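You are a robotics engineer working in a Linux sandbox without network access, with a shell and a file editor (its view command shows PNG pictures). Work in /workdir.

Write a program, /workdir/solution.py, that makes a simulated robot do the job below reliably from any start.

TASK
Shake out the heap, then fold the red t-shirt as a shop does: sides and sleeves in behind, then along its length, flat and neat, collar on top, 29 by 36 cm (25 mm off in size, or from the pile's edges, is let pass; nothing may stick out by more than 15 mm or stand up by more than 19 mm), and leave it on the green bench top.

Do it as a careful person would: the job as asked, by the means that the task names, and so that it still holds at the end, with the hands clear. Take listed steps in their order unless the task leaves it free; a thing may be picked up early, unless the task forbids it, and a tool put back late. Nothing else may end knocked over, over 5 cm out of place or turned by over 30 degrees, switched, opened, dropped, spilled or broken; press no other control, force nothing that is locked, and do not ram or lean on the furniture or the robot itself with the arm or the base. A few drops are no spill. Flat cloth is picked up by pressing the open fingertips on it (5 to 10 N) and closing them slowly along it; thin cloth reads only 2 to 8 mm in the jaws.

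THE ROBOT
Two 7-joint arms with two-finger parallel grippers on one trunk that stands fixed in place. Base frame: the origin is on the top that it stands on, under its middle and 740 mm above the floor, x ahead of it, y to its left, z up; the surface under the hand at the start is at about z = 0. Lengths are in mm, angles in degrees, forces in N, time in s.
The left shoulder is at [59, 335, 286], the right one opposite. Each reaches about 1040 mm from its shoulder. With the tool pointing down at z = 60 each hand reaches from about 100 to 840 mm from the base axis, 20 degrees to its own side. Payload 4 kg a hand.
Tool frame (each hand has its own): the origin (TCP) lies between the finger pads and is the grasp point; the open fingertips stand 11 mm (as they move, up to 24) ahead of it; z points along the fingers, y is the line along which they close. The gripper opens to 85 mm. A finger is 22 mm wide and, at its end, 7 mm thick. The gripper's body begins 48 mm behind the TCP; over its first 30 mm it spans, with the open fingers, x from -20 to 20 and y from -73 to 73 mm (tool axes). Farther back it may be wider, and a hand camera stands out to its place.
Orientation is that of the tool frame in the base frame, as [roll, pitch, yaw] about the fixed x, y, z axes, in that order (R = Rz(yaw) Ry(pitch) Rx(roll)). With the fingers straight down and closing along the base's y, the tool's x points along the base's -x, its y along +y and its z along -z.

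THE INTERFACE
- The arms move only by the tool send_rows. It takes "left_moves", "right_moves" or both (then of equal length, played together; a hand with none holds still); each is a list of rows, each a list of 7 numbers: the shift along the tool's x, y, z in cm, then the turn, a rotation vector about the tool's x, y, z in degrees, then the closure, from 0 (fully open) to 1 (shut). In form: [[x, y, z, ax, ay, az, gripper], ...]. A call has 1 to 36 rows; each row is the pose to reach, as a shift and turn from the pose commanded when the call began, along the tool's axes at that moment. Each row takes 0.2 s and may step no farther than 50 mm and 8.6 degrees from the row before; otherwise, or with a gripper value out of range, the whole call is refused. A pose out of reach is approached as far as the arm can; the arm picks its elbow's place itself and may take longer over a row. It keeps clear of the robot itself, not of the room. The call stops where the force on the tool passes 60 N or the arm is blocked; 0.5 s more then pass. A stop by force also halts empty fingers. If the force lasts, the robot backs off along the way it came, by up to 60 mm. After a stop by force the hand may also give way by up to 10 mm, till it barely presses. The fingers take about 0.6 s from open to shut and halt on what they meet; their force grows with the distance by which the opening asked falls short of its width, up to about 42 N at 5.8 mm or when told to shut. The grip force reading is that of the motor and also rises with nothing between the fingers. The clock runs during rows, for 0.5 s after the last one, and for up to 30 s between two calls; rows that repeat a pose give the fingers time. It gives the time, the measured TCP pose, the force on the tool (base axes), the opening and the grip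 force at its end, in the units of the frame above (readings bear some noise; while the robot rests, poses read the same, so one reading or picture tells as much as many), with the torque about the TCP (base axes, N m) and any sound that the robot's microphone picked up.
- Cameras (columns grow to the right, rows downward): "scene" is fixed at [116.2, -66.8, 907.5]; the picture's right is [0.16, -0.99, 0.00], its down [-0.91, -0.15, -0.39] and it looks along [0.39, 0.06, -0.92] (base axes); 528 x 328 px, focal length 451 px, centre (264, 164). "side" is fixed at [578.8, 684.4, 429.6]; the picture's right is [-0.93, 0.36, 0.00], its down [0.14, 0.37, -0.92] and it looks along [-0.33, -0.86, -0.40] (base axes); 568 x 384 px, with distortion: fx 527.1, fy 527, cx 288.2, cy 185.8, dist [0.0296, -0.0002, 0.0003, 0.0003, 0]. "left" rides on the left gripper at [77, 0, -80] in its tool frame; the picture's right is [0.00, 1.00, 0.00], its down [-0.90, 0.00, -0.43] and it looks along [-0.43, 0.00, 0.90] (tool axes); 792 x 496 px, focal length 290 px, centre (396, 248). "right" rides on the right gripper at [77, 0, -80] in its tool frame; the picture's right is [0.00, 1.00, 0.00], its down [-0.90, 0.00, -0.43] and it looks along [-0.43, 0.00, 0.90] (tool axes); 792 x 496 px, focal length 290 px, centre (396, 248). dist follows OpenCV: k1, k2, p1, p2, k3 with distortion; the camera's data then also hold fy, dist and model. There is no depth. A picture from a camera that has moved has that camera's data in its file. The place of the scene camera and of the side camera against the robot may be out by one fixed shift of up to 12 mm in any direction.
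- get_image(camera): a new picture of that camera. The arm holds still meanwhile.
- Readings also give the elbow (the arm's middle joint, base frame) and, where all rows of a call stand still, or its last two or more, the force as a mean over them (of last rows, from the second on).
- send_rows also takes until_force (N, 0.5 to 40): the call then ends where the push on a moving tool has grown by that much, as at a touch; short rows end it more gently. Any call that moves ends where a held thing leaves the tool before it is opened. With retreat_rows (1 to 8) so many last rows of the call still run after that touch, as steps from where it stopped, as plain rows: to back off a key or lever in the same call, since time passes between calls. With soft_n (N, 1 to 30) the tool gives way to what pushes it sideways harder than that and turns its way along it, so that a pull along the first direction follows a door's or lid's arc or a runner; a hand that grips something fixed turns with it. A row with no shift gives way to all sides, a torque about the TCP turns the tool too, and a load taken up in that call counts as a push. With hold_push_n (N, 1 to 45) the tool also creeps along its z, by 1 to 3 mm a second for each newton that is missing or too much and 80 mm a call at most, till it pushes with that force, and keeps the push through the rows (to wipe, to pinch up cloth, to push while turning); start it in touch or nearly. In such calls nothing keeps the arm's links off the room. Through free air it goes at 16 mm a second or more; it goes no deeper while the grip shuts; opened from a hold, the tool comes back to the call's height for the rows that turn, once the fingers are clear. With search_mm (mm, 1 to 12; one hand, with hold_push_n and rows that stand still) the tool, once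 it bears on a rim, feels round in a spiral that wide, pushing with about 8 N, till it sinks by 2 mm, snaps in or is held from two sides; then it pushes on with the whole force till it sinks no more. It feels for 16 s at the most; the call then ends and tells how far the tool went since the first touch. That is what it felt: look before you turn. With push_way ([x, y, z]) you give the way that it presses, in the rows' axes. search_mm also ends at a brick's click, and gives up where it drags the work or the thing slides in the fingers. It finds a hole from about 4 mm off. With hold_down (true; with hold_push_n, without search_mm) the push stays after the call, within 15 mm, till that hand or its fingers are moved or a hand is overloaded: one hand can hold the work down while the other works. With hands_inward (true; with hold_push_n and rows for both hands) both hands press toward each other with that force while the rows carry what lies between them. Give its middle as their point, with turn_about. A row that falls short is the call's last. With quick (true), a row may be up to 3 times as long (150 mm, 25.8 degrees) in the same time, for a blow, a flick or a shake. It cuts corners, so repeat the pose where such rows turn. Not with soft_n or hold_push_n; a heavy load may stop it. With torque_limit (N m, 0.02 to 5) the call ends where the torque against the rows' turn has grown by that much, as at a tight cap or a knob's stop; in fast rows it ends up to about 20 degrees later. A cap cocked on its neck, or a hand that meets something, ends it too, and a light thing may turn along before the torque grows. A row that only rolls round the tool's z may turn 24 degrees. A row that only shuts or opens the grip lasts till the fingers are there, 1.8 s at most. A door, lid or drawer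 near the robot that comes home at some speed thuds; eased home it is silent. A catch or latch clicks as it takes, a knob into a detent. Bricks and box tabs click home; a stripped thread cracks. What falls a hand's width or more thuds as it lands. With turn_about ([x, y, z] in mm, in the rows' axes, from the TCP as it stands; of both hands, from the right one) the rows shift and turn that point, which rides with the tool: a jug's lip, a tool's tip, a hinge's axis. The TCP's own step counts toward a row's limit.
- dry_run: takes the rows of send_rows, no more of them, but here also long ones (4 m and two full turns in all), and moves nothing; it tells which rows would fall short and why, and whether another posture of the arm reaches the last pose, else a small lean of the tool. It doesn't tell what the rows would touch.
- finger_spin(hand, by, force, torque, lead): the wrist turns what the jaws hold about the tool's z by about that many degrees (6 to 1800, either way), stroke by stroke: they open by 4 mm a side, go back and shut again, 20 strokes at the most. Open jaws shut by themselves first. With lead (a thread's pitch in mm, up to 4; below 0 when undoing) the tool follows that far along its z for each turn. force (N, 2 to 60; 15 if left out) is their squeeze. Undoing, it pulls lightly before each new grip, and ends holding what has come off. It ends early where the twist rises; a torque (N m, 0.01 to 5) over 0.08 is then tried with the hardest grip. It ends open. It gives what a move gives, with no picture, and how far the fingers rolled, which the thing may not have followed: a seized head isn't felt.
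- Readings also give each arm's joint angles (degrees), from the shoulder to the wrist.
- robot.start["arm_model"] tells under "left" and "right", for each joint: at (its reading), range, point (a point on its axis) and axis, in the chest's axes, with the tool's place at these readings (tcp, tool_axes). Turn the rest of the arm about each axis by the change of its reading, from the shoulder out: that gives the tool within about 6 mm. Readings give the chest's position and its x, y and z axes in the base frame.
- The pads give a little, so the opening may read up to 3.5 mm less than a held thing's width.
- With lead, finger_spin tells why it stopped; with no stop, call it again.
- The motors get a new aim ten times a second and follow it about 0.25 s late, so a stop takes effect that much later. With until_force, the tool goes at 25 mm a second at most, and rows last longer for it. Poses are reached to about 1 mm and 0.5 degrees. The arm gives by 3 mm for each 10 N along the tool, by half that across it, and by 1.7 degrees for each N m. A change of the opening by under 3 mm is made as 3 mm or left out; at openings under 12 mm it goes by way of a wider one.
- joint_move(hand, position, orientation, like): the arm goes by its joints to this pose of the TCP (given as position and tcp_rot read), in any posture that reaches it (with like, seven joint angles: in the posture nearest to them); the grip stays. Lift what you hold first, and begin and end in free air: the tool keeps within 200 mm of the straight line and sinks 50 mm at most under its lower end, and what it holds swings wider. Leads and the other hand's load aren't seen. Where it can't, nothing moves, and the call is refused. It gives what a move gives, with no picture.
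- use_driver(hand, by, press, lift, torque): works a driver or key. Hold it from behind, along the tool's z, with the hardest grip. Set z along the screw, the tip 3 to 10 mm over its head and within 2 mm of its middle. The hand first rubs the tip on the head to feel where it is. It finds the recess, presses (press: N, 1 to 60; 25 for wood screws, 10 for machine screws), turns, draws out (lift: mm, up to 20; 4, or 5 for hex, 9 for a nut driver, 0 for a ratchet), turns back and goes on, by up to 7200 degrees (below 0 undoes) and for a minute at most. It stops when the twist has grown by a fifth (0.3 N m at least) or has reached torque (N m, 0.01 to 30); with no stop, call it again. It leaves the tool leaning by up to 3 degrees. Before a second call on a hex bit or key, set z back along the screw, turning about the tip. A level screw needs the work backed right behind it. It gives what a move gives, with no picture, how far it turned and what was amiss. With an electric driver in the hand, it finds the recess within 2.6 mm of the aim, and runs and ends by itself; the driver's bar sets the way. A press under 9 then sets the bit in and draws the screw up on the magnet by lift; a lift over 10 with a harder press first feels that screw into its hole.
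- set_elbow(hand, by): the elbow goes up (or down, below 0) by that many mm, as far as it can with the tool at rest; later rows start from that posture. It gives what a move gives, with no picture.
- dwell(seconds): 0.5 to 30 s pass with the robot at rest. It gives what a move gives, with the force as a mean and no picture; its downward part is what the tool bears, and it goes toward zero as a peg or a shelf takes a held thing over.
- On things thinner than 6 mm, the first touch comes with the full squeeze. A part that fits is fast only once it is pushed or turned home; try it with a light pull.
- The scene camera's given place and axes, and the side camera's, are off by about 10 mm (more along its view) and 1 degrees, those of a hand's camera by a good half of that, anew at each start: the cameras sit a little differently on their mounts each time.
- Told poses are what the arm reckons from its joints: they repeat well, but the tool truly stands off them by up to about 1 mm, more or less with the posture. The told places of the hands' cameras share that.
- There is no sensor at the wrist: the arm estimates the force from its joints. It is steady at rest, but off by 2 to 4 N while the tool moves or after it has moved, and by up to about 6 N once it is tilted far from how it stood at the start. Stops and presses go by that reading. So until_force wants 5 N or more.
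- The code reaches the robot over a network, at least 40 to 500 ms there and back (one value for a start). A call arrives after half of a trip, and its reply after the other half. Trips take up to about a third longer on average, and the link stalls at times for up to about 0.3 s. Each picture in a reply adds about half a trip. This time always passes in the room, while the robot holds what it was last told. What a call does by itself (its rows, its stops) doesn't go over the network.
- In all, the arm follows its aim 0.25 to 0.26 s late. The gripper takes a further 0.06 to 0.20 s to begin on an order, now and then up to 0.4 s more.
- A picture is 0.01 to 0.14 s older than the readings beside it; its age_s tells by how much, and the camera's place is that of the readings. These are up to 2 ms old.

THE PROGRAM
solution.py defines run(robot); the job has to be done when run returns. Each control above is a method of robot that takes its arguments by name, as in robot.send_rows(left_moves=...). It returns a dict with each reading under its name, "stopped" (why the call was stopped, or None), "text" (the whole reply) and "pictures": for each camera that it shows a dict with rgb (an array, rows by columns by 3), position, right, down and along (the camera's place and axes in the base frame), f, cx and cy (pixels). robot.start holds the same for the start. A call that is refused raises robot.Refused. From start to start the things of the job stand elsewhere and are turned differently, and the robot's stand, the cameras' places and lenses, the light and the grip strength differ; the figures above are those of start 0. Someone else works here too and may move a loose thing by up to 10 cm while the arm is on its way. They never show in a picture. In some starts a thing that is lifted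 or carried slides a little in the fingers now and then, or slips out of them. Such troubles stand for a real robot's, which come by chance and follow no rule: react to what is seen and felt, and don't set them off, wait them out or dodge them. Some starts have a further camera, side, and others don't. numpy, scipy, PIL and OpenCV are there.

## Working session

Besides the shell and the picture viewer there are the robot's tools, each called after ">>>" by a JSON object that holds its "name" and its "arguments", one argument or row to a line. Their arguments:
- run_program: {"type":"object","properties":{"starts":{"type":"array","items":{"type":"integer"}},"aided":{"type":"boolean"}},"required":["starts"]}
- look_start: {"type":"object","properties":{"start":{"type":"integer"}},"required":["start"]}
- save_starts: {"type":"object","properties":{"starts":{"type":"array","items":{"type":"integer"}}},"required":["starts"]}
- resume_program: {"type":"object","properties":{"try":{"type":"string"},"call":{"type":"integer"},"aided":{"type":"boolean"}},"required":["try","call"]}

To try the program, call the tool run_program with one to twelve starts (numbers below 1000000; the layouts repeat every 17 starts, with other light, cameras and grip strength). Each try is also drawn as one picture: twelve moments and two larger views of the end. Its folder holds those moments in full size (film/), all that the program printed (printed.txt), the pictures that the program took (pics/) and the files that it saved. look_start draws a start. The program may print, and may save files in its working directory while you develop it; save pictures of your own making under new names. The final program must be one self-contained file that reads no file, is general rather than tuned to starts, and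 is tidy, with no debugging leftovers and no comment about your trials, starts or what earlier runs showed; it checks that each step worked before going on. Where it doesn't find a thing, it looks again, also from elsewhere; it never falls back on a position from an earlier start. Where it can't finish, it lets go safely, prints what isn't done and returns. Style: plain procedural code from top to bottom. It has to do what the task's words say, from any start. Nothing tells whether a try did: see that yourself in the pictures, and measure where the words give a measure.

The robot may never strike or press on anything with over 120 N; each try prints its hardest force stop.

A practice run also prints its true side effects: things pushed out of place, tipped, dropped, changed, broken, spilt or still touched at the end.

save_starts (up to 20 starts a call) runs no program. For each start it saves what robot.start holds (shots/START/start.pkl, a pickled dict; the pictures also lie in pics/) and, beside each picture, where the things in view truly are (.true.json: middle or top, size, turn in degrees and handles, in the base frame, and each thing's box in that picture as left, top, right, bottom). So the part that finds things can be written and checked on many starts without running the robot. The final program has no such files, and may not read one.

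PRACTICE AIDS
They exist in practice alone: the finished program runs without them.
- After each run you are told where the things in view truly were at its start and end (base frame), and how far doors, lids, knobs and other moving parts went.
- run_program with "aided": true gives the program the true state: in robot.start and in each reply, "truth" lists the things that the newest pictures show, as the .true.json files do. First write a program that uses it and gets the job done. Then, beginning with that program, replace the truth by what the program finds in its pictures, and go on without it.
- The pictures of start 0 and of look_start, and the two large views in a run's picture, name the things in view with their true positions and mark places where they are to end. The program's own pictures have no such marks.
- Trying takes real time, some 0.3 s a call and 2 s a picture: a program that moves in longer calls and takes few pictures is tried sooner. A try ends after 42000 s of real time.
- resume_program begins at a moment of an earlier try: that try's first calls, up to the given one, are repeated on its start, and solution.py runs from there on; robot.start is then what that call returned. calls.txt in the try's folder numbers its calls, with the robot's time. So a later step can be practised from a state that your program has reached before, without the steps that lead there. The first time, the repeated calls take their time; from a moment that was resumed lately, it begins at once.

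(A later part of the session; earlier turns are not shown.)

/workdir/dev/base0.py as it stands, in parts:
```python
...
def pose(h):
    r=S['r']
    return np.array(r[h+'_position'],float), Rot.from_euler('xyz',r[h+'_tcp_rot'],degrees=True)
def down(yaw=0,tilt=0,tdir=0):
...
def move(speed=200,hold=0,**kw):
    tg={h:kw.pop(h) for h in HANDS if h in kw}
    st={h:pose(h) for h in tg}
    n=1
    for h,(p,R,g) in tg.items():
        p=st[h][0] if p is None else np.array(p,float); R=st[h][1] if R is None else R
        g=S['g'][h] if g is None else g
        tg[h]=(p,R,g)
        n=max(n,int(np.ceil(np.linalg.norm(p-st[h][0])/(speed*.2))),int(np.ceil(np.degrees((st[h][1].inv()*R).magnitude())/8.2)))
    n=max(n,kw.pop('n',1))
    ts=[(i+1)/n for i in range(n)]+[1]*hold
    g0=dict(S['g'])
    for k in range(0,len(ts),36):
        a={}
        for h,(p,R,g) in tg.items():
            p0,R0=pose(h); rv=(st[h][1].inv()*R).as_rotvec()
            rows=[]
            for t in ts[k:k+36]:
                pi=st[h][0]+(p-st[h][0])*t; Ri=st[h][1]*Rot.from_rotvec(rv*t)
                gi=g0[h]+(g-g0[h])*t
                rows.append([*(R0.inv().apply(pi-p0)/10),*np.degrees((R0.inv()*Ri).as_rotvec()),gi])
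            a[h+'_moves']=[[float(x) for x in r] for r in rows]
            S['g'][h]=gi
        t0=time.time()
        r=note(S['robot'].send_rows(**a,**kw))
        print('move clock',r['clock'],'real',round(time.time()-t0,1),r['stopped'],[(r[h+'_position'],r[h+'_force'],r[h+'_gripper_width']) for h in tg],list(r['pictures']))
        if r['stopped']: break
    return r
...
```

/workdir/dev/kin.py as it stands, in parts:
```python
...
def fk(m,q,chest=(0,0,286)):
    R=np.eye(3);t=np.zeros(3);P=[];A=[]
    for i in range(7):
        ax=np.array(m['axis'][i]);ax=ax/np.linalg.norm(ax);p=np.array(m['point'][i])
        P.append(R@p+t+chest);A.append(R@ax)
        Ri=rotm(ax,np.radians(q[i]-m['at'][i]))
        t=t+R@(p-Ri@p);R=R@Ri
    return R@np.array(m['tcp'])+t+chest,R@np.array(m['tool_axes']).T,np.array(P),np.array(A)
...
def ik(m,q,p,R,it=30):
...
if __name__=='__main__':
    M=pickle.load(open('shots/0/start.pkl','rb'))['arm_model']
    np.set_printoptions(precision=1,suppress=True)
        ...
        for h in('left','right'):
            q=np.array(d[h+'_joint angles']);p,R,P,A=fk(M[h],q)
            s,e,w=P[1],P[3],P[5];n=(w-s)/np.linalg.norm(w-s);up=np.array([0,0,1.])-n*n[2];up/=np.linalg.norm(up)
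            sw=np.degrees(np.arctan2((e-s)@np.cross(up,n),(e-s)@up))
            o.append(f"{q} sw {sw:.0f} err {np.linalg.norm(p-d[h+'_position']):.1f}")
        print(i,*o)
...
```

```bash
cd /workdir; ls runs/004_start0/pics; python3 - <<'E'
import cv2,numpy as np
ims=[cv2.imread(f'runs/004_start{s}/pics/{n}.png') for s,n in((0,'002_left'),(0,'005_left'),(14,'003_right'),(14,'002_left'))]
cv2.imwrite('v/a.png',np.vstack([np.hstack(ims[:2]),np.hstack(ims[2:])]))
E
```

```text
000_left.json
000_left.png
000_right.json
000_right.png
000_scene.json
000_scene.png
000_side.json
000_side.png
002_left.json
002_left.png
003_right.json
003_right.png
005_left.json
005_left.png
```

View /workdir/v/a.png

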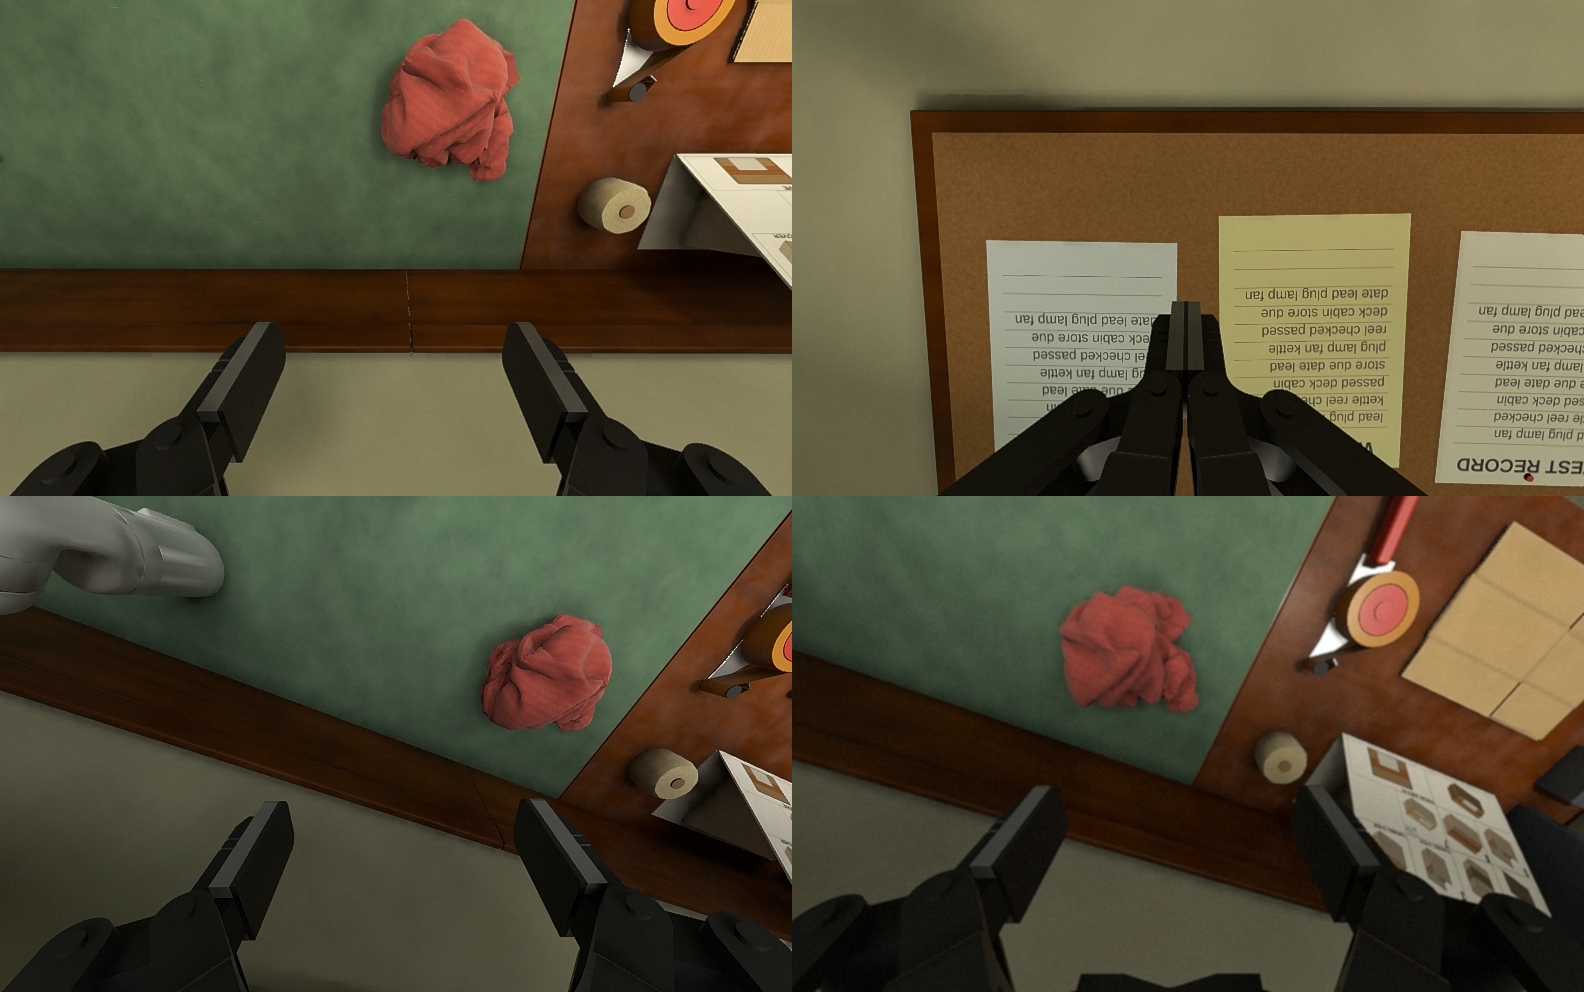

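```bash
cd /workdir; cat > dev/e2.py <<'E'
import time, json, pickle
import numpy as np, cv2
from scipy.spatial.transform import Rotation as Rot
HANDS=("left","right")
SH={'left':np.array([60,330,286.]),'right':np.array([60,-330,286.])}
S={}
def log(*a):
    with open('log.txt','a') as f: print(*a,file=f)
def pose(h):
    r=S['r']
    return np.array(r[h+'_position'],float), Rot.from_euler('xyz',r[h+'_tcp_rot'],degrees=True)
def tool(a,t=0,r=0):
    return Rot.from_euler('z',a,degrees=True)*Rot.from_euler('y',-t,degrees=True)*Rot.from_euler('xyz',[180,0,180],degrees=True)*Rot.from_euler('z',r,degrees=True)
def az(h,p): return np.degrees(np.arctan2(p[1]-SH[h][1],p[0]-SH[h][0]))
def inplane(h,p,t=0): return tool(az(h,p),t,S['roll'][h])
def truth(r=None):
    r=r or S['r']
    t=[t for t in r.get('truth',[]) if 'shirt' in t['name']]
    if t: S['t']=t[0]
    return S['t']
def path(ways,speed=240,hold=0,tag='',**kw):
    """ways: list of dicts hand->(p,R,g), optional n"""
    hs=[h for h in HANDS if any(h in w for w in ways)]
    cur={h:(*pose(h),S['g'][h]) for h in hs}; seq=[]
    for w in ways:
        tg={}
        for h in hs:
            p,R,g=w.get(h,(None,None,None))
            tg[h]=(cur[h][0] if p is None else np.array(p,float),cur[h][1] if R is None else R,cur[h][2] if g is None else g)
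        lim=24 if kw.get('quick') else 8.2
        n=max([w.get('n',1)]+[int(np.ceil(max(np.linalg.norm(tg[h][0]-cur[h][0])/(speed*.2),np.degrees((cur[h][1].inv()*tg[h][1]).magnitude())/lim))) for h in hs])
        for i in range(1,n+1):
            t=i/n
            seq.append({h:(cur[h][0]+(tg[h][0]-cur[h][0])*t,cur[h][1]*Rot.from_rotvec((cur[h][1].inv()*tg[h][1]).as_rotvec()*t),cur[h][2]+(tg[h][2]-cur[h][2])*t) for h in hs})
        cur=tg
    seq+=[cur]*hold
    for k in range(0,len(seq),36):
        a={}
        for h in hs:
            p0,R0=pose(h)
            a[h+'_moves']=[[float(x) for x in (*(R0.inv().apply(s[h][0]-p0)/10),*np.degrees((R0.inv()*s[h][1]).as_rotvec()),s[h][2])] for s in seq[k:k+36]]
            S['g'][h]=a[h+'_moves'][-1][6]
        t0=time.time();c0=S['r']['clock']
        try: r=S['r']=S['robot'].send_rows(**a,**kw)
        except S['robot'].Refused as e:
            log('REFUSED',tag,e); return S['r']
        t=truth()
        log(f"{tag} rows {len(seq[k:k+36])} clock {r['clock']} dt {r['clock']-c0:.1f} real {time.time()-t0:.0f} stop {r['stopped']}")
        for h in hs: log('   ',h,r[h+'_position'],'err',round(float(np.linalg.norm(cur[h][0]-r[h+'_position'])),1),'F',r[h+'_force'],'w',r[h+'_gripper_width'],'q',np.round(r[h+'_joint angles']).astype(int).tolist())
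        log('    T',np.array(t['own_corners']).astype(int).tolist(),np.array(t['neck']).astype(int).tolist(),t['lies_open'],t['top_z'])
        if r['stopped']: break
    return r
def look(*cs):
    for c in cs:
        if c in S['robot'].start['pictures']: truth(S['robot'].get_image(camera=c))
def tip(w): return 11+53*(np.cos(np.arcsin((w/2-5.1)/57))-0.755)
def pinch(h,p,V,tag):
    w=V['w']; R=inplane(h,p)
    path([{h:([p[0],p[1],130],R,1-w/85)},{h:([p[0],p[1],tip(w)+20],R,None)},{h:([p[0],p[1],tip(w)+V['dz']],R,None),'n':3}],tag=tag+' down')
    look(h)
    if V['push']:
        path([{h:(None,None,None),'n':2},{h:(None,None,1),'n':V['n']}],tag=tag+' close',hold_push_n=V['push'])
    else:
        path([{h:([p[0],p[1],tip(x)+V['dz']+0.3*(i%2)],R,1-x/85)} for i,x in enumerate(np.linspace(w,0,V['n']+1)[1:])],hold=1,tag=tag+' close')
def run(robot):
    S['robot']=robot; S['r']=robot.start; S['g']={h:0. for h in HANDS}; S['roll']={'left':180,'right':180}
    key=int(robot.start['left_position'][0]*10+.5)
    V={5126:dict(w=60,dz=0,push=0,n=6,shake=1,last='hem'),
       4267:dict(w=60,dz=2,push=7,n=6,shake=0,last='sleeve'),
       4309:dict(w=85,dz=2,push=7,n=8,shake=1,last='sleeve'),
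       5201:dict(w=45,dz=0,push=0,n=4,shake=0,last='hem'),
       4296:dict(w=45,dz=-1,push=0,n=6,shake=1,last='sleeve'),
       4276:dict(w=85,dz=0,push=0,n=8,shake=1,last='hem')}[key]
    log(V)
    t=truth(); c=np.array(t['centre'])
    for h,p in (('left',[c[0]-40,c[1],300]),('right',[380,-280,330])):
        q1=-az(h,p) if h=='left' else az(h,p)
        r=S['r']=robot.joint_move(hand=h,position=[float(x) for x in p],orientation=[float(x) for x in inplane(h,p).as_euler('xyz',degrees=True)],like=[float(q1),20,0,90,0,70,0])
        log('jm',h,r['clock'],r[h+'_joint angles'])
    h,o='left','right'
    p=[c[0],c[1],t['top_z']-45]
    path([{h:([c[0],c[1],200],inplane(h,p),.25)},{h:(p,None,None)}],tag='heap down')
    path([{h:([p[0],p[1],p[2]-5],None,1),'n':2}],hold=1,tag='heap close')
    for k in range(2):
        sg=1 if h=='left' else -1
        P=np.array([420,-30,(800,980)[k]])
        cur=pose(h)[0]
        ways=[{h:([cur[0],cur[1],330],None,None)}] if k==0 else []
        ways.append({h:(P,inplane(h,P,90),None),o:([400,-sg*300-30,330],inplane(o,[400,-sg*300-30],10),0)})
        path(ways,tag='lift')
        if V['shake']:
            path([{h:(P+[0,0,d],None,None)} for d in (-140,0,-140,0)],speed=740,hold=1,quick=True,tag='shake')
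        look('scene','side',o)
        oc=np.array(truth()['own_corners']); i=int(oc[:,2].argmin()); z=oc[i,2]
        log('lowest',i,z)
        Q=P+[0,0,-z-15]; Q2=Q+[0,sg*230,-190]
        path([{h:(Q,inplane(h,Q,80),None)},{h:(Q2,inplane(h,Q2,65),None)}],tag='trail')
        look('scene',o)
        oc=np.array(truth()['own_corners']); d=Q2[:2]-oc[i,:2]; p=oc[i,:2]+d/np.linalg.norm(d)*28
        pinch(o,p,V,'pinch')
        if k==0:
            A=np.array([420,-sg*170-30,480]); B=np.array([420,sg*170-30,480])
            path([{o:([p[0],p[1],80],None,None),'n':3},{o:(A,inplane(o,A,30),None),h:(B,inplane(h,B,20),None)}],tag='raise')
            look('scene')
            path([{h:(B+[0,sg*40,10],None,0),'n':3}],tag='release')
            h,o=o,h
        else: span=float(np.linalg.norm(pose(h)[0]-pose(o)[0])); idx={o:i,h:last}
        last=i
    def stretch(x,z,w0,tag,tl):
        w=w0
        for _ in range(8):
            T={g:np.array([x,-30+s*w/2,z]) for g,s in (('left',1),('right',-1))}
            r=path([{g:(T[g],inplane(g,T[g],tl),None) for g in HANDS}],tag=tag+' %d'%w)
            f=r['right_force'][1]-r['left_force'][1]
            if f>9: break
            w+=30
        return w
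    def lay(w,x0,x1,L,tag):
        ways=[]
        for s in np.linspace(0,1,5):
            x=x0+(x1-x0)*s; z=L*(1-s)+30*s
            T={g:np.array([x,-30+sg*w/2,z]) for g,sg in (('left',1),('right',-1))}
            ways.append({g:(T[g],tool(0,max(0,(z-300)/6),S['roll'][g]),None) for g in HANDS})
        path(ways,tag=tag)
    path([{o:([p[0],p[1],80],None,None),'n':3}],tag='up')
    w=stretch(330,560,720,'stretch',45)
    look('scene','side','left','right')
    lay(w-25,250,660,470,'lay1')
    want=(0,1) if V['last']=='hem' else (2,3)
    keep=[g for g in HANDS if idx[g] in want]
    if not keep: return
    keep=keep[0]; free='left' if keep=='right' else 'right'; j=[a for a in want if a!=idx[keep]][0]
    sg=1 if free=='left' else -1
    cur=pose(free)[0]; T=[450,sg*150,450]
    path([{free:(cur+[0,0,10],None,.3),'n':3},{free:(cur+[0,0,150],None,0)},{free:(T,inplane(free,T,10),0)}],tag='free')
    look('scene','side',free)
    t=truth(); oc=np.array(t['own_corners']); d=np.array(t['centre'][:2])-oc[j,:2]; p=oc[j,:2]+d/np.linalg.norm(d)*28
    pinch(free,p,V,'pinch3')
    path([{free:([p[0],p[1],80],None,None),'n':3}],tag='up')
    w=stretch(330,760,400 if V['last']=='hem' else 620,'stretch2',70)
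    if V['shake']:
        P={g:pose(g)[0] for g in HANDS}
        path([{g:(P[g]+[0,0,d],None,None) for g in HANDS} for d in (-140,0,-140,0)],speed=740,hold=1,quick=True,tag='shake')
    look('scene','side','left','right')
    lay(w-25,200,700,600,'lay2')
    P={g:pose(g)[0] for g in HANDS}
    T={'left':[400,200,500],'right':[400,-230,500]}
    path([{**{g:(P[g]+[0,0,10],None,.3) for g in HANDS},'n':3},{g:(P[g]+[0,0,150],None,0) for g in HANDS},{g:(T[g],inplane(g,T[g],5),0) for g in HANDS}],tag='end')
    look('scene','side','left','right')
    for i in range(3): log('dwell',robot.dwell(seconds=1)['clock'],time.time())
E
cat > dev/kmock.py <<'E'
import sys,pickle,numpy as np,importlib,os
sys.path.insert(0,'/workdir/dev')
from kin import *
class R:
    class Refused(Exception):pass
    def __init__(s,n):
        s.start=pickle.load(open(f'/workdir/shots/{n}/start.pkl','rb'));s.M=s.start['arm_model'];s.clock=0
        import json;s.tr=json.load(open(f'/workdir/shots/{n}/pics/000_scene.true.json'))['things'];s.start['truth']=s.tr
        s.q={h:np.array(s.start[h+'_joint angles']) for h in('left','right')};s.k=0
    def rep(s):
        r={'stopped':None,'clock':round(s.clock,1),'truth':s.tr,'pictures':{}}
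        for h in s.q:
            p,Rm,P,A=fk(s.M[h],s.q[h]);r[h+'_position']=np.round(p,1).tolist();r[h+'_tcp_rot']=Rot.from_matrix(Rm).as_euler('xyz',degrees=True);r[h+'_force']=[0,-5 if h=='left' else 5,0];r[h+'_gripper_width']=0;r[h+'_joint angles']=s.q[h]
        return r
    def send_rows(s,**k):
        for h in s.q:
            if h+'_moves' not in k:continue
            p0,R0,_,_=fk(s.M[h],s.q[h]);rows=np.array(k[h+'_moves'])
            for r in rows: s.q[h],e=ik(s.M[h],s.q[h],p0+R0@r[:3]*10,R0@Rot.from_rotvec(r[3:6],degrees=True).as_matrix())
        s.clock+=len(rows)*.2+.7
        return s.rep()
    def joint_move(s,hand,position,orientation,like):
        s.q[hand],e=ik(s.M[hand],like,np.array(position),Rot.from_euler('xyz',orientation,degrees=True).as_matrix());return s.rep()
    def get_image(s,camera):
        s.k+=1
        s.tr[1]['own_corners']=[[420,-30,200 if s.k<5 else 60],[300,0,300],[420,-30,300],[420,-30,150]];return s.rep()
    def dwell(s,seconds):return s.rep()
os.chdir('/tmp');open('log.txt','w')
importlib.import_module(sys.argv[1]).run(R(int(sys.argv[2])))
print(''.join(l for l in open('log.txt') if not l.startswith('    T')))
E
python3 dev/kmock.py e2 0 | cut -c1-130 | sed 's/F \[.*\] w 0//; s/real 0 stop None//'
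```

```text
{'w': 60, 'dz': 0, 'push': 0, 'n': 6, 'shake': 1, 'last': 'hem'}
jm left 0 [ 1.16424093e+01  4.93627822e+00 -3.62331661e-01  1.02805205e+02
  2.74401698e-02  7.22624462e+01  1.97960791e-01]
jm right 0 [ 8.30761175e+00  2.28571637e+00 -3.45824359e-01  1.00008584e+02
  1.18290153e-02  7.77042302e+01  2.21828959e-01]
heap down rows 6 clock 1.9 dt 1.9 
    left [428.0, 259.0, 99.0] err 0.0  q [11, 27, 0, 117, 0, 36, 0]
heap close rows 3 clock 3.2 dt 1.3 
    left [428.0, 259.0, 94.0] err 0.0  q [11, 27, 0, 117, 0, 35, 0]
lift rows 17 clock 7.3 dt 4.1 
    left [420.0, -30.0, 800.0] err 0.0  q [28, -13, -10, 84, -19, 20, 16]
    right [400.0, -330.0, 330.0] err 0.0  q [4, -3, 4, 106, 0, 67, 0]
shake rows 5 clock 9.0 dt 1.7 
    left [419.9, -30.0, 799.9] err 0.1  q [14, -14, -19, 83, -34, 23, 28]
lowest 3 150
trail rows 11 clock 11.9 dt 2.9 
    left [420.0, 200.0, 445.0] err 0.0  q [9, -29, -5, 133, -36, 13, 36]
pinch down rows 14 clock 15.4 dt 3.5 
    right [419.9, -2.0, 18.7] err 0.1  q [35, 46, -12, 98, 14, 37, -12]
pinch close rows 7 clock 17.5 dt 2.1 
    right [420.0, -2.0, 24.1] err 0.0  q [35, 46, -12, 98, 14, 38, -11]
raise rows 13 clock 20.8 dt 3.3 
    left [420.0, 140.0, 480.0] err 0.0  q [-13, 0, -40, 78, 0, 82, 1]
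    right [420.0, -200.0, 480.0] err 0.0  q [13, -11, -5, 92, -2, 69, 2]
release rows 3 clock 22.1 dt 1.3 
    left [420.0, 180.0, 490.0] err 0.0  q [-18, -2, -35, 78, -5, 84, 10]
lift rows 12 clock 25.2 dt 3.1 
    left [400.0, 270.0, 330.0] err 0.0  q [-23, -1, -31, 104, -1, 67, 2]
    right [420.1, -30.2, 979.9] err 0.2  q [22, 1, -18, 29, 1, 60, 0]
shake rows 5 clock 26.9 dt 1.7 
    right [420.0, -30.1, 980.0] err 0.1  q [10, 1, -32, 29, 2, 60, -1]
lowest 0 60
trail rows 9 clock 29.4 dt 2.5 
    right [420.0, -260.0, 715.0] err 0.0  q [-7, -25, -5, 80, -15, 60, 11]
pinch down rows 14 clock 32.9 dt 3.5 
    left [420.0, -58.0, 18.7] err 0.0  q [28, 55, -34, 88, 37, 49, -28]
pinch close rows 7 clock 35.0 dt 2.1 
    left [420.0, -58.0, 24.1] err 0.0  q [28, 54, -34, 88, 37, 50, -28]
up rows 3 clock 36.3 dt 1.3 
    left [420.0, -58.0, 80.0] err 0.0  q [26, 50, -37, 86, 34, 56, -26]
stretch 720 rows 13 clock 39.6 dt 3.3 
    left [330.0, 330.0, 560.0] err 0.0  q [-9, -33, -1, 97, -6, 72, 7]
    right [330.0, -390.0, 560.0] err 0.0  q [-19, -32, -1, 96, -4, 71, 5]
lay1 rows 19 clock 44.1 dt 4.5 
    left [660.0, 317.5, 30.0] err 0.0  q [-4, 56, -9, 71, 10, 54, -7]
    right [660.0, -377.5, 30.0] err 0.0  q [-5, 56, 0, 70, 0, 54, 4]
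free rows 15 clock 47.8 dt 3.7 
    right [450.0, -150.0, 450.0] err 0.0  q [15, 10, -12, 71, 2, 90, -2]
pinch3 down rows 14 clock 51.3 dt 3.5 
    right [312.3, 25.1, 18.6] err 0.1  q [44, 43, -16, 108, 21, 32, -19]
pinch3 close rows 7 clock 53.4 dt 2.1 
    right [312.4, 25.1, 24.1] err 0.0  q [44, 42, -16, 108, 20, 32, -18]
up rows 3 clock 54.7 dt 1.3 
    right [312.5, 25.1, 80.0] err 0.1  q [41, 36, -19, 106, 18, 41, -16]
stretch2 400 rows 17 clock 58.8 dt 4.1 
    left [330.0, 170.0, 760.0] err 0.0  q [-16, -30, -3, 77, -44, 75, 31]
    right [330.0, -230.0, 760.0] err 0.0  q [25, -32, 0, 77, 5, 65, -3]
shake rows 5 clock 60.5 dt 1.7 
    left [330.0, 170.0, 759.9] err 0.1  q [-16, -30, -3, 77, -44, 75, 31]
    right [330.0, -230.0, 760.0] err 0.0  q [25, -32, 0, 77, 5, 65, -4]
lay2 rows 21 clock 65.4 dt 4.9 
    left [699.9, 157.5, 30.0] err 0.1  q [-149, -73, -122, 50, -55, 79, 10]
    right [699.9, -217.5, 30.0] err 0.1  q [5, 63, -13, 55, 13, 63, -17]
end rows 16 clock 69.3 dt 3.9 
    left [400.0, 200.0, 500.0] err 0.0  q [-107, -16, -100, 64, -19, 108, 21]
    right [400.0, -230.0, 500.0] err 0.0  q [-3, 5, -22, 66, 2, 104, -2]
dwell 69.3 1798591991.0823538
dwell 69.3 1798591991.082872
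dwell 69.3 1798591991.0833285
```

```bash
cd /workdir; sed -i "s/ways.append({g:(T\[g\],tool(0,max(0,(z-300)\/6),S\['roll'\]\[g\]),None) for g in HANDS})/ways.append({g:(T[g],inplane(g,T[g],max(0,(z-350)\/8)),None) for g in HANDS})/; s/w=stretch(330,760,400 if V\['last'\]=='hem' else 620,'stretch2',70)/w=stretch(380,730,400 if V['last']=='hem' else 620,'stretch2',55)/; s/lay(w-25,200,700,600,'lay2')/lay(w-25,300,700,560,'lay2')/; s/lay(w-25,250,660,470,'lay1')/lay(w-25,280,660,440,'lay1')/; s/stretch(330,560,720,'stretch',45)/stretch(330,560,720,'stretch',30)/" dev/e2.py; python3 dev/kmock.py e2 0 | cut -c1-130 | sed 's/F \[.*\] w 0//; s/real 0 stop None//' | tail -16; cp dev/e2.py solution.py
```

```text
stretch2 400 rows 17 clock 58.0 dt 4.1 
    left [380.0, 170.0, 730.0] err 0.0  q [-23, -19, -16, 62, -31, 84, 20]
    right [380.0, -230.0, 730.0] err 0.0  q [11, -19, -2, 64, -5, 81, 3]
shake rows 5 clock 59.7 dt 1.7 
    left [380.0, 170.0, 730.0] err 0.0  q [-23, -19, -16, 62, -31, 85, 20]
    right [380.0, -230.0, 730.0] err 0.0  q [11, -19, -2, 64, -5, 81, 3]
lay2 rows 20 clock 64.4 dt 4.7 
    left [699.9, 157.5, 30.0] err 0.1  q [3, 69, -37, 50, 36, 70, -17]
    right [700.0, -217.5, 30.0] err 0.0  q [9, 62, -2, 56, 2, 63, -1]
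end rows 16 clock 68.3 dt 3.9 
    left [400.0, 200.0, 500.0] err 0.0  q [-21, 10, -55, 64, 10, 105, -9]
    right [400.0, -230.0, 500.0] err 0.0  q [11, 4, -6, 67, 1, 104, 0]
dwell 68.3 1798592003.9869852
dwell 68.3 1798592003.9874785
dwell 68.3 1798592003.9879296
```

>>> {"name": "run_program", "arguments": {
  "starts": [0,2,11,5,9,12],
  "aided": true
}}

```text
start 0: the program ran to its end; ended at 91 s after 43 calls; force stops 1, the hardest at 79 N; side effects: shore tee is still touched; picture: runs/005_start0/film.png
truly, at the start (base frame, mm): green bench top top [348.0, -199.0, 0.0], turned 90.0 degrees; red t-shirt middle [428.0, 259.0, 44.0], its own corners (two of the hem, then the upper outer ends) [[520.0, 236.0, 5.0], [411.0, 245.0, 2.0], [548.0, 353.0, 12.0], [472.0, 179.0, 1.0]], the middle of its top edge [335.0, 327.0, 4.0], 12% lying open
truly, at the end (base frame, mm): green bench top top [348.0, -199.0, 0.0], turned 90.0 degrees; red t-shirt middle [533.0, 449.0, 30.0], its own corners (two of the hem, then the upper outer ends) [[542.0, 386.0, 12.0], [423.0, 501.0, 2.0], [338.0, 478.0, 5.0], [469.0, 423.0, 73.0]], the middle of its top edge [484.0, 380.0, 2.0], 18% lying open; twine spool middle [588.0, 575.0, 39.0], turned 90.0 degrees; blue shorts middle [475.0, -700.0, 33.0], its own corners (two of the hem, then the upper outer ends) [[520.0, -711.0, 1.0], [511.0, -581.0, 1.0], [407.0, -582.0, 6.0], [381.0, -731.0, 2.0]], the middle of its top edge [454.0, -625.0, 1.0], 18% lying open

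start 2: the program ran to its end; ended at 116 s after 70 calls; force stops 1, the hardest at 80 N; side effects: none; picture: runs/005_start2/film.png
truly, at the start (base frame, mm): green bench top top [348.0, -199.0, 0.0], turned 90.0 degrees; red t-shirt middle [524.0, 241.0, 44.0], its own corners (two of the hem, then the upper outer ends) [[617.0, 224.0, 5.0], [508.0, 226.0, 2.0], [636.0, 343.0, 12.0], [573.0, 165.0, 1.0]], the middle of its top edge [426.0, 303.0, 4.0], 12% lying open
truly, at the end (base frame, mm): green bench top top [348.0, -199.0, 0.0], turned 90.0 degrees; red t-shirt middle [505.0, 400.0, 33.0], its own corners (two of the hem, then the upper outer ends) [[540.0, 318.0, 12.0], [414.0, 404.0, 1.0], [323.0, 416.0, 10.0], [466.0, 328.0, 60.0]], the middle of its top edge [405.0, 346.0, 27.0], 18% lying open

start 11: the program ran to its end; ended at 119 s after 73 calls; force stops 1, the hardest at 84 N; side effects: none; picture: runs/005_start11/film.png
truly, at the start (base frame, mm): green bench top top [348.0, -199.0, 0.0], turned 90.0 degrees; red t-shirt middle [526.0, 229.0, 44.0], its own corners (two of the hem, then the upper outer ends) [[620.0, 236.0, 4.0], [515.0, 209.0, 2.0], [608.0, 356.0, 12.0], [594.0, 167.0, 1.0]], the middle of its top edge [415.0, 262.0, 4.0], 12% lying open
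truly, at the end (base frame, mm): green bench top top [348.0, -199.0, 0.0], turned 90.0 degrees; red t-shirt middle [526.0, 403.0, 24.0], its own corners (two of the hem, then the upper outer ends) [[346.0, 397.0, 22.0], [255.0, 369.0, 13.0], [628.0, 349.0, 42.0], [642.0, 370.0, 46.0]], the middle of its top edge [444.0, 306.0, 14.0], 24% lying open

start 5: the program ran to its end; ended at 72 s after 41 calls; force stops 1, the hardest at 76 N; side effects: shore tee is still touched; picture: runs/005_start5/film.png
truly, at the start (base frame, mm): green bench top top [348.0, -149.0, 0.0], turned 90.0 degrees; red t-shirt middle [405.0, 314.0, 44.0], its own corners (two of the hem, then the upper outer ends) [[500.0, 308.0, 5.0], [392.0, 296.0, 2.0], [505.0, 428.0, 12.0], [464.0, 243.0, 1.0]], the middle of its top edge [301.0, 363.0, 4.0], 12% lying open; twine spool middle [588.0, 625.0, 39.0], turned 90.0 degrees; red tape gun middle [257.0, 619.0, 29.0], turned 10.0 degrees
truly, at the end (base frame, mm): green bench top top [348.0, -149.0, 0.0], turned 90.0 degrees; red t-shirt middle [491.0, 439.0, 25.0], its own corners (two of the hem, then the upper outer ends) [[522.0, 381.0, 6.0], [464.0, 512.0, 1.0], [270.0, 420.0, 1.0], [425.0, 333.0, 8.0]], the middle of its top edge [364.0, 444.0, 2.0], 22% lying open; twine spool middle [588.0, 625.0, 39.0], turned 90.0 degrees; blue shorts middle [475.0, -650.0, 33.0], its own corners (two of the hem, then the upper outer ends) [[520.0, -661.0, 1.0], [511.0, -531.0, 1.0], [407.0, -532.0, 6.0], [381.0, -681.0, 2.0]], the middle of its top edge [454.0, -575.0, 1.0], 18% lying open; red tape gun middle [257.0, 619.0, 29.0], turned 10.0 degrees

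start 9: the program ran to its end; ended at 113 s after 73 calls; force stops 1, the hardest at 79 N; side effects: none; picture: runs/005_start9/film.png
truly, at the start (base frame, mm): green bench top top [348.0, -249.0, 0.0], turned 90.0 degrees; red t-shirt middle [419.0, 195.0, 44.0], its own corners (two of the hem, then the upper outer ends) [[511.0, 216.0, 5.0], [411.0, 174.0, 2.0], [481.0, 333.0, 12.0], [496.0, 145.0, 1.0]], the middle of its top edge [305.0, 212.0, 4.0], 12% lying open
truly, at the end (base frame, mm): green bench top top [348.0, -249.0, 0.0], turned 90.0 degrees; red t-shirt middle [623.0, 391.0, 44.0], its own corners (two of the hem, then the upper outer ends) [[449.0, 441.0, 2.0], [643.0, 451.0, 85.0], [656.0, 395.0, 50.0], [619.0, 389.0, 86.0]], the middle of its top edge [497.0, 380.0, 6.0], 15% lying open
truly, parts that move: brown carton right top flap turns from 90 (shut) to 0 (open) degrees: -0 at the start, -0 to -0 on the way, -0 at the end; brown carton back top flap turns from 90 (shut) to 0 (open) degrees: 0 at the start, 0 to 0 on the way, 0 at the end; brown carton back wall turns from 90 (shut) to 0 (open) degrees: 178 at the start, 178 to 178 on the way, 178 at the end; brown carton back bottom flap turns from 90 (shut) to 0 (open) degrees: 0 at the start, 0 to 0 on the way, 0 at the end

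start 12: the program ran to its end; ended at 148 s after 67 calls; force stops 3, the hardest at 78 N; side effects: shore shorts was pushed out of place; pressed on wallx- with the arm or base; picture: runs/005_start12/film.png
truly, at the start (base frame, mm): green bench top top [348.0, 201.0, 0.0], turned 90.0 degrees; red t-shirt middle [522.0, 673.0, 44.0], its own corners (two of the hem, then the upper outer ends) [[616.0, 686.0, 4.0], [513.0, 653.0, 2.0], [595.0, 806.0, 12.0], [594.0, 617.0, 1.0]], the middle of its top edge [410.0, 699.0, 4.0], 12% lying open; blue shorts middle [474.0, -300.0, 33.0], its own corners (two of the hem, then the upper outer ends) [[520.0, -311.0, 1.0], [511.0, -181.0, 1.0], [406.0, -182.0, 6.0], [381.0, -331.0, 2.0]], the middle of its top edge [454.0, -225.0, 1.0], 18% lying open
truly, at the end (base frame, mm): green bench top top [348.0, 201.0, 0.0], turned 90.0 degrees; red t-shirt middle [545.0, -368.0, 49.0], its own corners (two of the hem, then the upper outer ends) [[531.0, -397.0, 1.0], [292.0, -296.0, 1.0], [410.0, -419.0, 1.0], [664.0, -385.0, 19.0]], the middle of its top edge [601.0, -391.0, 32.0], 19% lying open
```

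```bash
cd /workdir; ls runs/005_start0; cut -c1-170 runs/005_start0/log.txt
```

```text
calls.txt
film
film.png
log.txt
pics
printed.txt
solution.py
{'w': 60, 'dz': 0, 'push': 0, 'n': 6, 'shake': 1, 'last': 'hem'}
jm left 7.9 [-0.8, 5.5, -14.0, 102.3, 1.2, 72.5, -1.3]
jm right 16.2 [-8.6, 2.9, -18.1, 99.4, 0.9, 77.7, -0.8]
heap down rows 6 clock 18.0 dt 1.8 real 27 stop None
    left [428.4, 259.9, 98.3] err 1.2 F [-1.9, 1.8, 0.7] w 64.5 q [5, 27, -7, 117, 6, 36, -6]
    T [[520, 236, 5], [411, 245, 2], [547, 353, 12], [472, 179, 1]] [335, 327, 4] 0.12 122.0
heap close rows 3 clock 19.8 dt 1.8 real 85 stop None
    left [428.1, 259.0, 94.6] err 0.6 F [0.8, 2.2, 0.5] w 10.0 q [5, 27, -7, 117, 6, 35, -6]
    T [[520, 236, 5], [411, 244, 2], [545, 355, 12], [473, 178, 1]] [333, 327, 4] 0.12 118.0
lift rows 17 clock 23.8 dt 4.0 real 175 stop None
    left [420.1, -31.9, 800.2] err 1.9 F [4.4, 5.1, -1.8] w 8.4 q [21, -13, -15, 83, -26, 22, 20]
    right [399.4, -329.8, 329.0] err 1.2 F [-1.5, 1.0, 1.2] w 85.3 q [-14, -2, -13, 106, -1, 67, 1]
    T [[558, -108, 650], [473, -111, 684], [495, -69, 364], [317, -44, 456]] [507, -131, 464] 0.09 850.0
shake rows 5 clock 27.4 dt 3.6 real 129 stop None
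    left [421.0, -29.2, 799.1] err 1.6 F [2.8, 6.7, -2.2] w 8.4 q [27, -13, -11, 83, -21, 21, 17]
    T [[540, -75, 633], [464, -103, 677], [459, -37, 358], [382, 12, 442]] [497, -80, 455] 0.08 848.0
lowest 2 358.0
trail rows 15 clock 35.4 dt 8.0 real 266 stop None
    left [421.0, 32.8, 373.5] err 215.8 F [1.0, 6.6, -1.0] w 8.4 q [-51, -11, -78, 145, 20, -42, -24]
    T [[530, 1, 185], [463, -38, 237], [446, -17, 1], [356, 63, 15]] [478, -40, 32] 0.08 414.0
pinch down rows 14 clock 40.0 dt 4.6 real 163 stop None
    right [439.2, -27.7, 153.0] err 139.8 F [-0.3, -2.7, 2.5] w 60.8 q [2, 52, -69, 92, 51, 72, -43]
    T [[558, 26, 185], [466, 82, 248], [452, 55, 1], [320, 84, 25]] [490, 42, 32] 0.07 412.0
pinch close rows 9 clock 41.5 dt 1.5 real 60 stop None
    right [439.3, -27.8, 153.0] err 134.6 F [1.2, -1.5, 2.8] w 56.7 q [2, 52, -69, 92, 51, 72, -43]
    T [[554, 20, 183], [465, 83, 248], [452, 55, 1], [320, 83, 24]] [490, 44, 32] 0.07 411.0
raise rows 13 clock 42.8 dt 1.3 real 62 stop None
    left [421.0, 34.0, 371.8] err 151.5 F [1.0, 9.1, -2.2] w 8.4 q [-51, -11, -78, 145, 20, -42, -24]
    right [438.9, -28.1, 152.9] err 370.0 F [1.0, -1.4, 2.9] w 0.0 q [2, 51, -69, 92, 51, 71, -43]
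    T [[553, 21, 183], [465, 81, 247], [452, 55, 1], [325, 75, 17]] [490, 45, 31] 0.07 411.0
release rows 4 clock 45.3 dt 2.5 real 76 stop None
    left [419.6, 179.4, 491.6] err 1.8 F [1.3, 5.8, -2.0] w 85.3 q [-7, -24, 5, 133, 94, -47, -78]
    T [[499, 67, 185], [448, 199, 125], [341, 156, 36], [335, 76, 120]] [449, 119, 56] 0.11 510.0
lift rows 18 clock 51.8 dt 6.5 real 139 stop None
    left [400.5, 269.7, 329.9] err 0.6 F [0.7, 1.1, 0.0] w 85.3 q [-100, -33, -67, 104, 142, -84, -133]
    right [420.7, -31.6, 979.8] err 1.8 F [-4.1, -1.9, -1.9] w 0.0 q [-16, 11, -100, 28, 50, 65, -12]
    T [[479, 92, 8], [468, 234, 10], [352, 206, 1], [310, 186, 1]] [421, 146, 2] 0.14 177.0
shake rows 5 clock 62.9 dt 11.1 real 35 stop None
    right [419.4, -29.4, 980.5] err 1.0 F [-1.7, -1.4, 0.8] w 0.0 q [-14, 10, -96, 27, 48, 65, -12]
    T [[479, 92, 8], [468, 234, 10], [352, 206, 1], [310, 186, 1]] [421, 146, 2] 0.14 177.0
lowest 2 1.0
trail rows 9 clock 65.2 dt 2.3 real 6 stop None
    right [420.2, -30.8, 965.3] err 298.5 F [-2.9, -0.3, 1.1] w 0.0 q [37, 13, -74, 3, 72, 83, -2]
    T [[479, 92, 8], [468, 234, 10], [352, 206, 1], [310, 186, 1]] [421, 146, 2] 0.14 177.0
pinch down rows 10 clock 68.7 dt 3.5 real 91 stop None
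    left [357.7, 179.8, 27.6] err 9.2 F [-1.4, 4.9, 27.5] w 62.9 q [-111, -56, -109, 127, 109, -57, -106]
    T [[480, 89, 9], [469, 233, 9], [352, 204, 1], [310, 186, 1]] [422, 144, 2] 0.13 105.0
pinch close rows 7 clock 73.8 dt 5.1 real 304 stop None
    left [356.2, 174.0, 34.0] err 10.8 F [-8.1, -4.9, 50.6] w 5.9 q [-109, -56, -108, 127, 110, -57, -108]
    T [[476, 79, 9], [472, 230, 10], [359, 207, 1], [314, 197, 1]] [423, 138, 1] 0.14 104.0
up rows 3 clock 75.6 dt 1.8 real 86 stop None
    left [355.4, 182.0, 60.9] err 19.5 F [-0.4, 2.6, -1.0] w 4.9 q [-108, -54, -103, 125, 117, -60, -112]
    T [[474, 79, 9], [473, 230, 9], [359, 208, 1], [313, 198, 1]] [422, 138, 2] 0.14 123.0
stretch 720 rows 12 clock 80.0 dt 4.4 real 179 stop None
    left [330.6, 331.1, 559.8] err 1.3 F [1.1, 4.5, -1.6] w 4.3 q [-76, -28, -21, 82, 144, -103, -139]
    right [331.1, -391.1, 559.8] err 1.6 F [0.2, 1.2, 1.5] w 0.0 q [-102, 32, -152, 82, 43, 106, -45]
    T [[409, 261, 369], [433, 362, 209], [394, 363, 205], [283, 348, 346]] [399, 279, 300] 0.1 597.0
stretch 750 rows 1 clock 80.8 dt 0.8 real 38 stop None
    left [330.4, 344.5, 560.0] err 0.6 F [2.6, 3.1, -2.7] w 4.3 q [-78, -29, -21, 83, 145, -102, -140]
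    right [330.2, -404.9, 560.5] err 0.5 F [-0.8, 1.2, 1.6] w 0.0 q [-107, 31, -151, 82, 42, 104, -43]
    T [[414, 285, 367], [427, 395, 208], [385, 387, 206], [281, 362, 346]] [402, 304, 299] 0.1 598.0
stretch 780 rows 1 clock 81.7 dt 0.9 real 40 stop None
    left [329.3, 360.2, 560.4] err 0.8 F [-0.6, 1.6, -3.6] w 4.3 q [-79, -28, -21, 82, 146, -102, -141]
    right [330.4, -419.7, 559.5] err 0.7 F [0.1, 1.8, 2.3] w 0.0 q [-108, 31, -151, 82, 43, 104, -44]
    T [[414, 305, 366], [422, 415, 207], [377, 408, 205], [276, 375, 347]] [400, 324, 298] 0.1 598.0
stretch 810 rows 1 clock 82.5 dt 0.8 real 33 stop None
    left [330.5, 375.2, 560.4] err 0.7 F [0.7, 5.0, -1.9] w 4.3 q [-81, -28, -22, 82, 147, -100, -142]
    right [329.8, -435.0, 560.4] err 0.4 F [-0.7, 1.4, 2.2] w 0.0 q [-109, 31, -149, 81, 43, 105, -44]
    T [[416, 322, 366], [419, 433, 204], [373, 425, 204], [276, 389, 346]] [401, 341, 297] 0.1 597.0
stretch 840 rows 1 clock 83.3 dt 0.8 real 34 stop None
    left [330.0, 389.4, 559.3] err 0.9 F [1.2, 2.2, -2.6] w 4.3 q [-82, -28, -21, 83, 148, -99, -144]
    right [330.4, -449.9, 560.5] err 0.6 F [-0.1, 0.4, 1.4] w 0.0 q [-110, 31, -149, 81, 45, 105, -45]
    T [[415, 336, 365], [417, 451, 202], [375, 436, 201], [276, 401, 344]] [400, 355, 296] 0.1 595.0
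stretch 870 rows 1 clock 84.1 dt 0.8 real 30 stop None
    left [330.1, 404.9, 560.9] err 0.9 F [3.0, 3.2, -2.0] w 4.3 q [-84, -26, -22, 82, 149, -99, -145]
    right [330.3, -465.5, 559.2] err 1.0 F [-0.6, -0.8, 1.2] w 0.0 q [-112, 30, -146, 80, 44, 104, -43]
    T [[417, 350, 366], [417, 464, 200], [378, 447, 200], [276, 413, 345]] [403, 368, 297] 0.1 595.0
stretch 900 rows 1 clock 84.9 dt 0.8 real 30 stop None
    left [330.2, 420.1, 559.9] err 0.2 F [2.8, 4.5, -2.7] w 4.3 q [-85, -26, -23, 82, 150, -98, -146]
    right [329.8, -479.9, 559.8] err 0.3 F [0.9, 3.6, -0.1] w 0.0 q [-113, 31, -146, 80, 45, 104, -44]
    T [[418, 362, 364], [413, 471, 190], [376, 452, 193], [277, 421, 341]] [405, 378, 295] 0.1 592.0
stretch 930 rows 1 clock 85.8 dt 0.9 real 28 stop None
    left [329.4, 435.1, 559.7] err 0.7 F [1.2, 4.0, -4.3] w 4.3 q [-87, -25, -23, 82, 150, -97, -148]
    right [329.9, -495.0, 560.8] err 0.8 F [-0.2, 0.3, 0.1] w 0.0 q [-113, 31, -144, 79, 46, 104, -43]
    T [[414, 379, 353], [391, 483, 174], [376, 456, 173], [272, 421, 339]] [405, 390, 281] 0.1 592.0
lay1 rows 15 clock 91.0 dt 5.2 real 150 stop stopped in row 15 (right hand): the force on the tool passed its limit at 79 N (the readings are from after the stop); the co
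    left [646.3, 440.3, 41.6] err 18.2 F [-0.3, 2.4, -1.7] w 4.3 q [-167, -66, -121, 72, 124, -71, -144]
    right [645.0, -499.3, 41.5] err 19.0 F [-0.3, -1.1, 1.8] w 0.0 q [-41, 74, -70, 66, 67, 79, -36]
    T [[542, 386, 12], [423, 501, 2], [338, 478, 5], [468, 424, 71]] [484, 380, 2] 0.18 84.0
```

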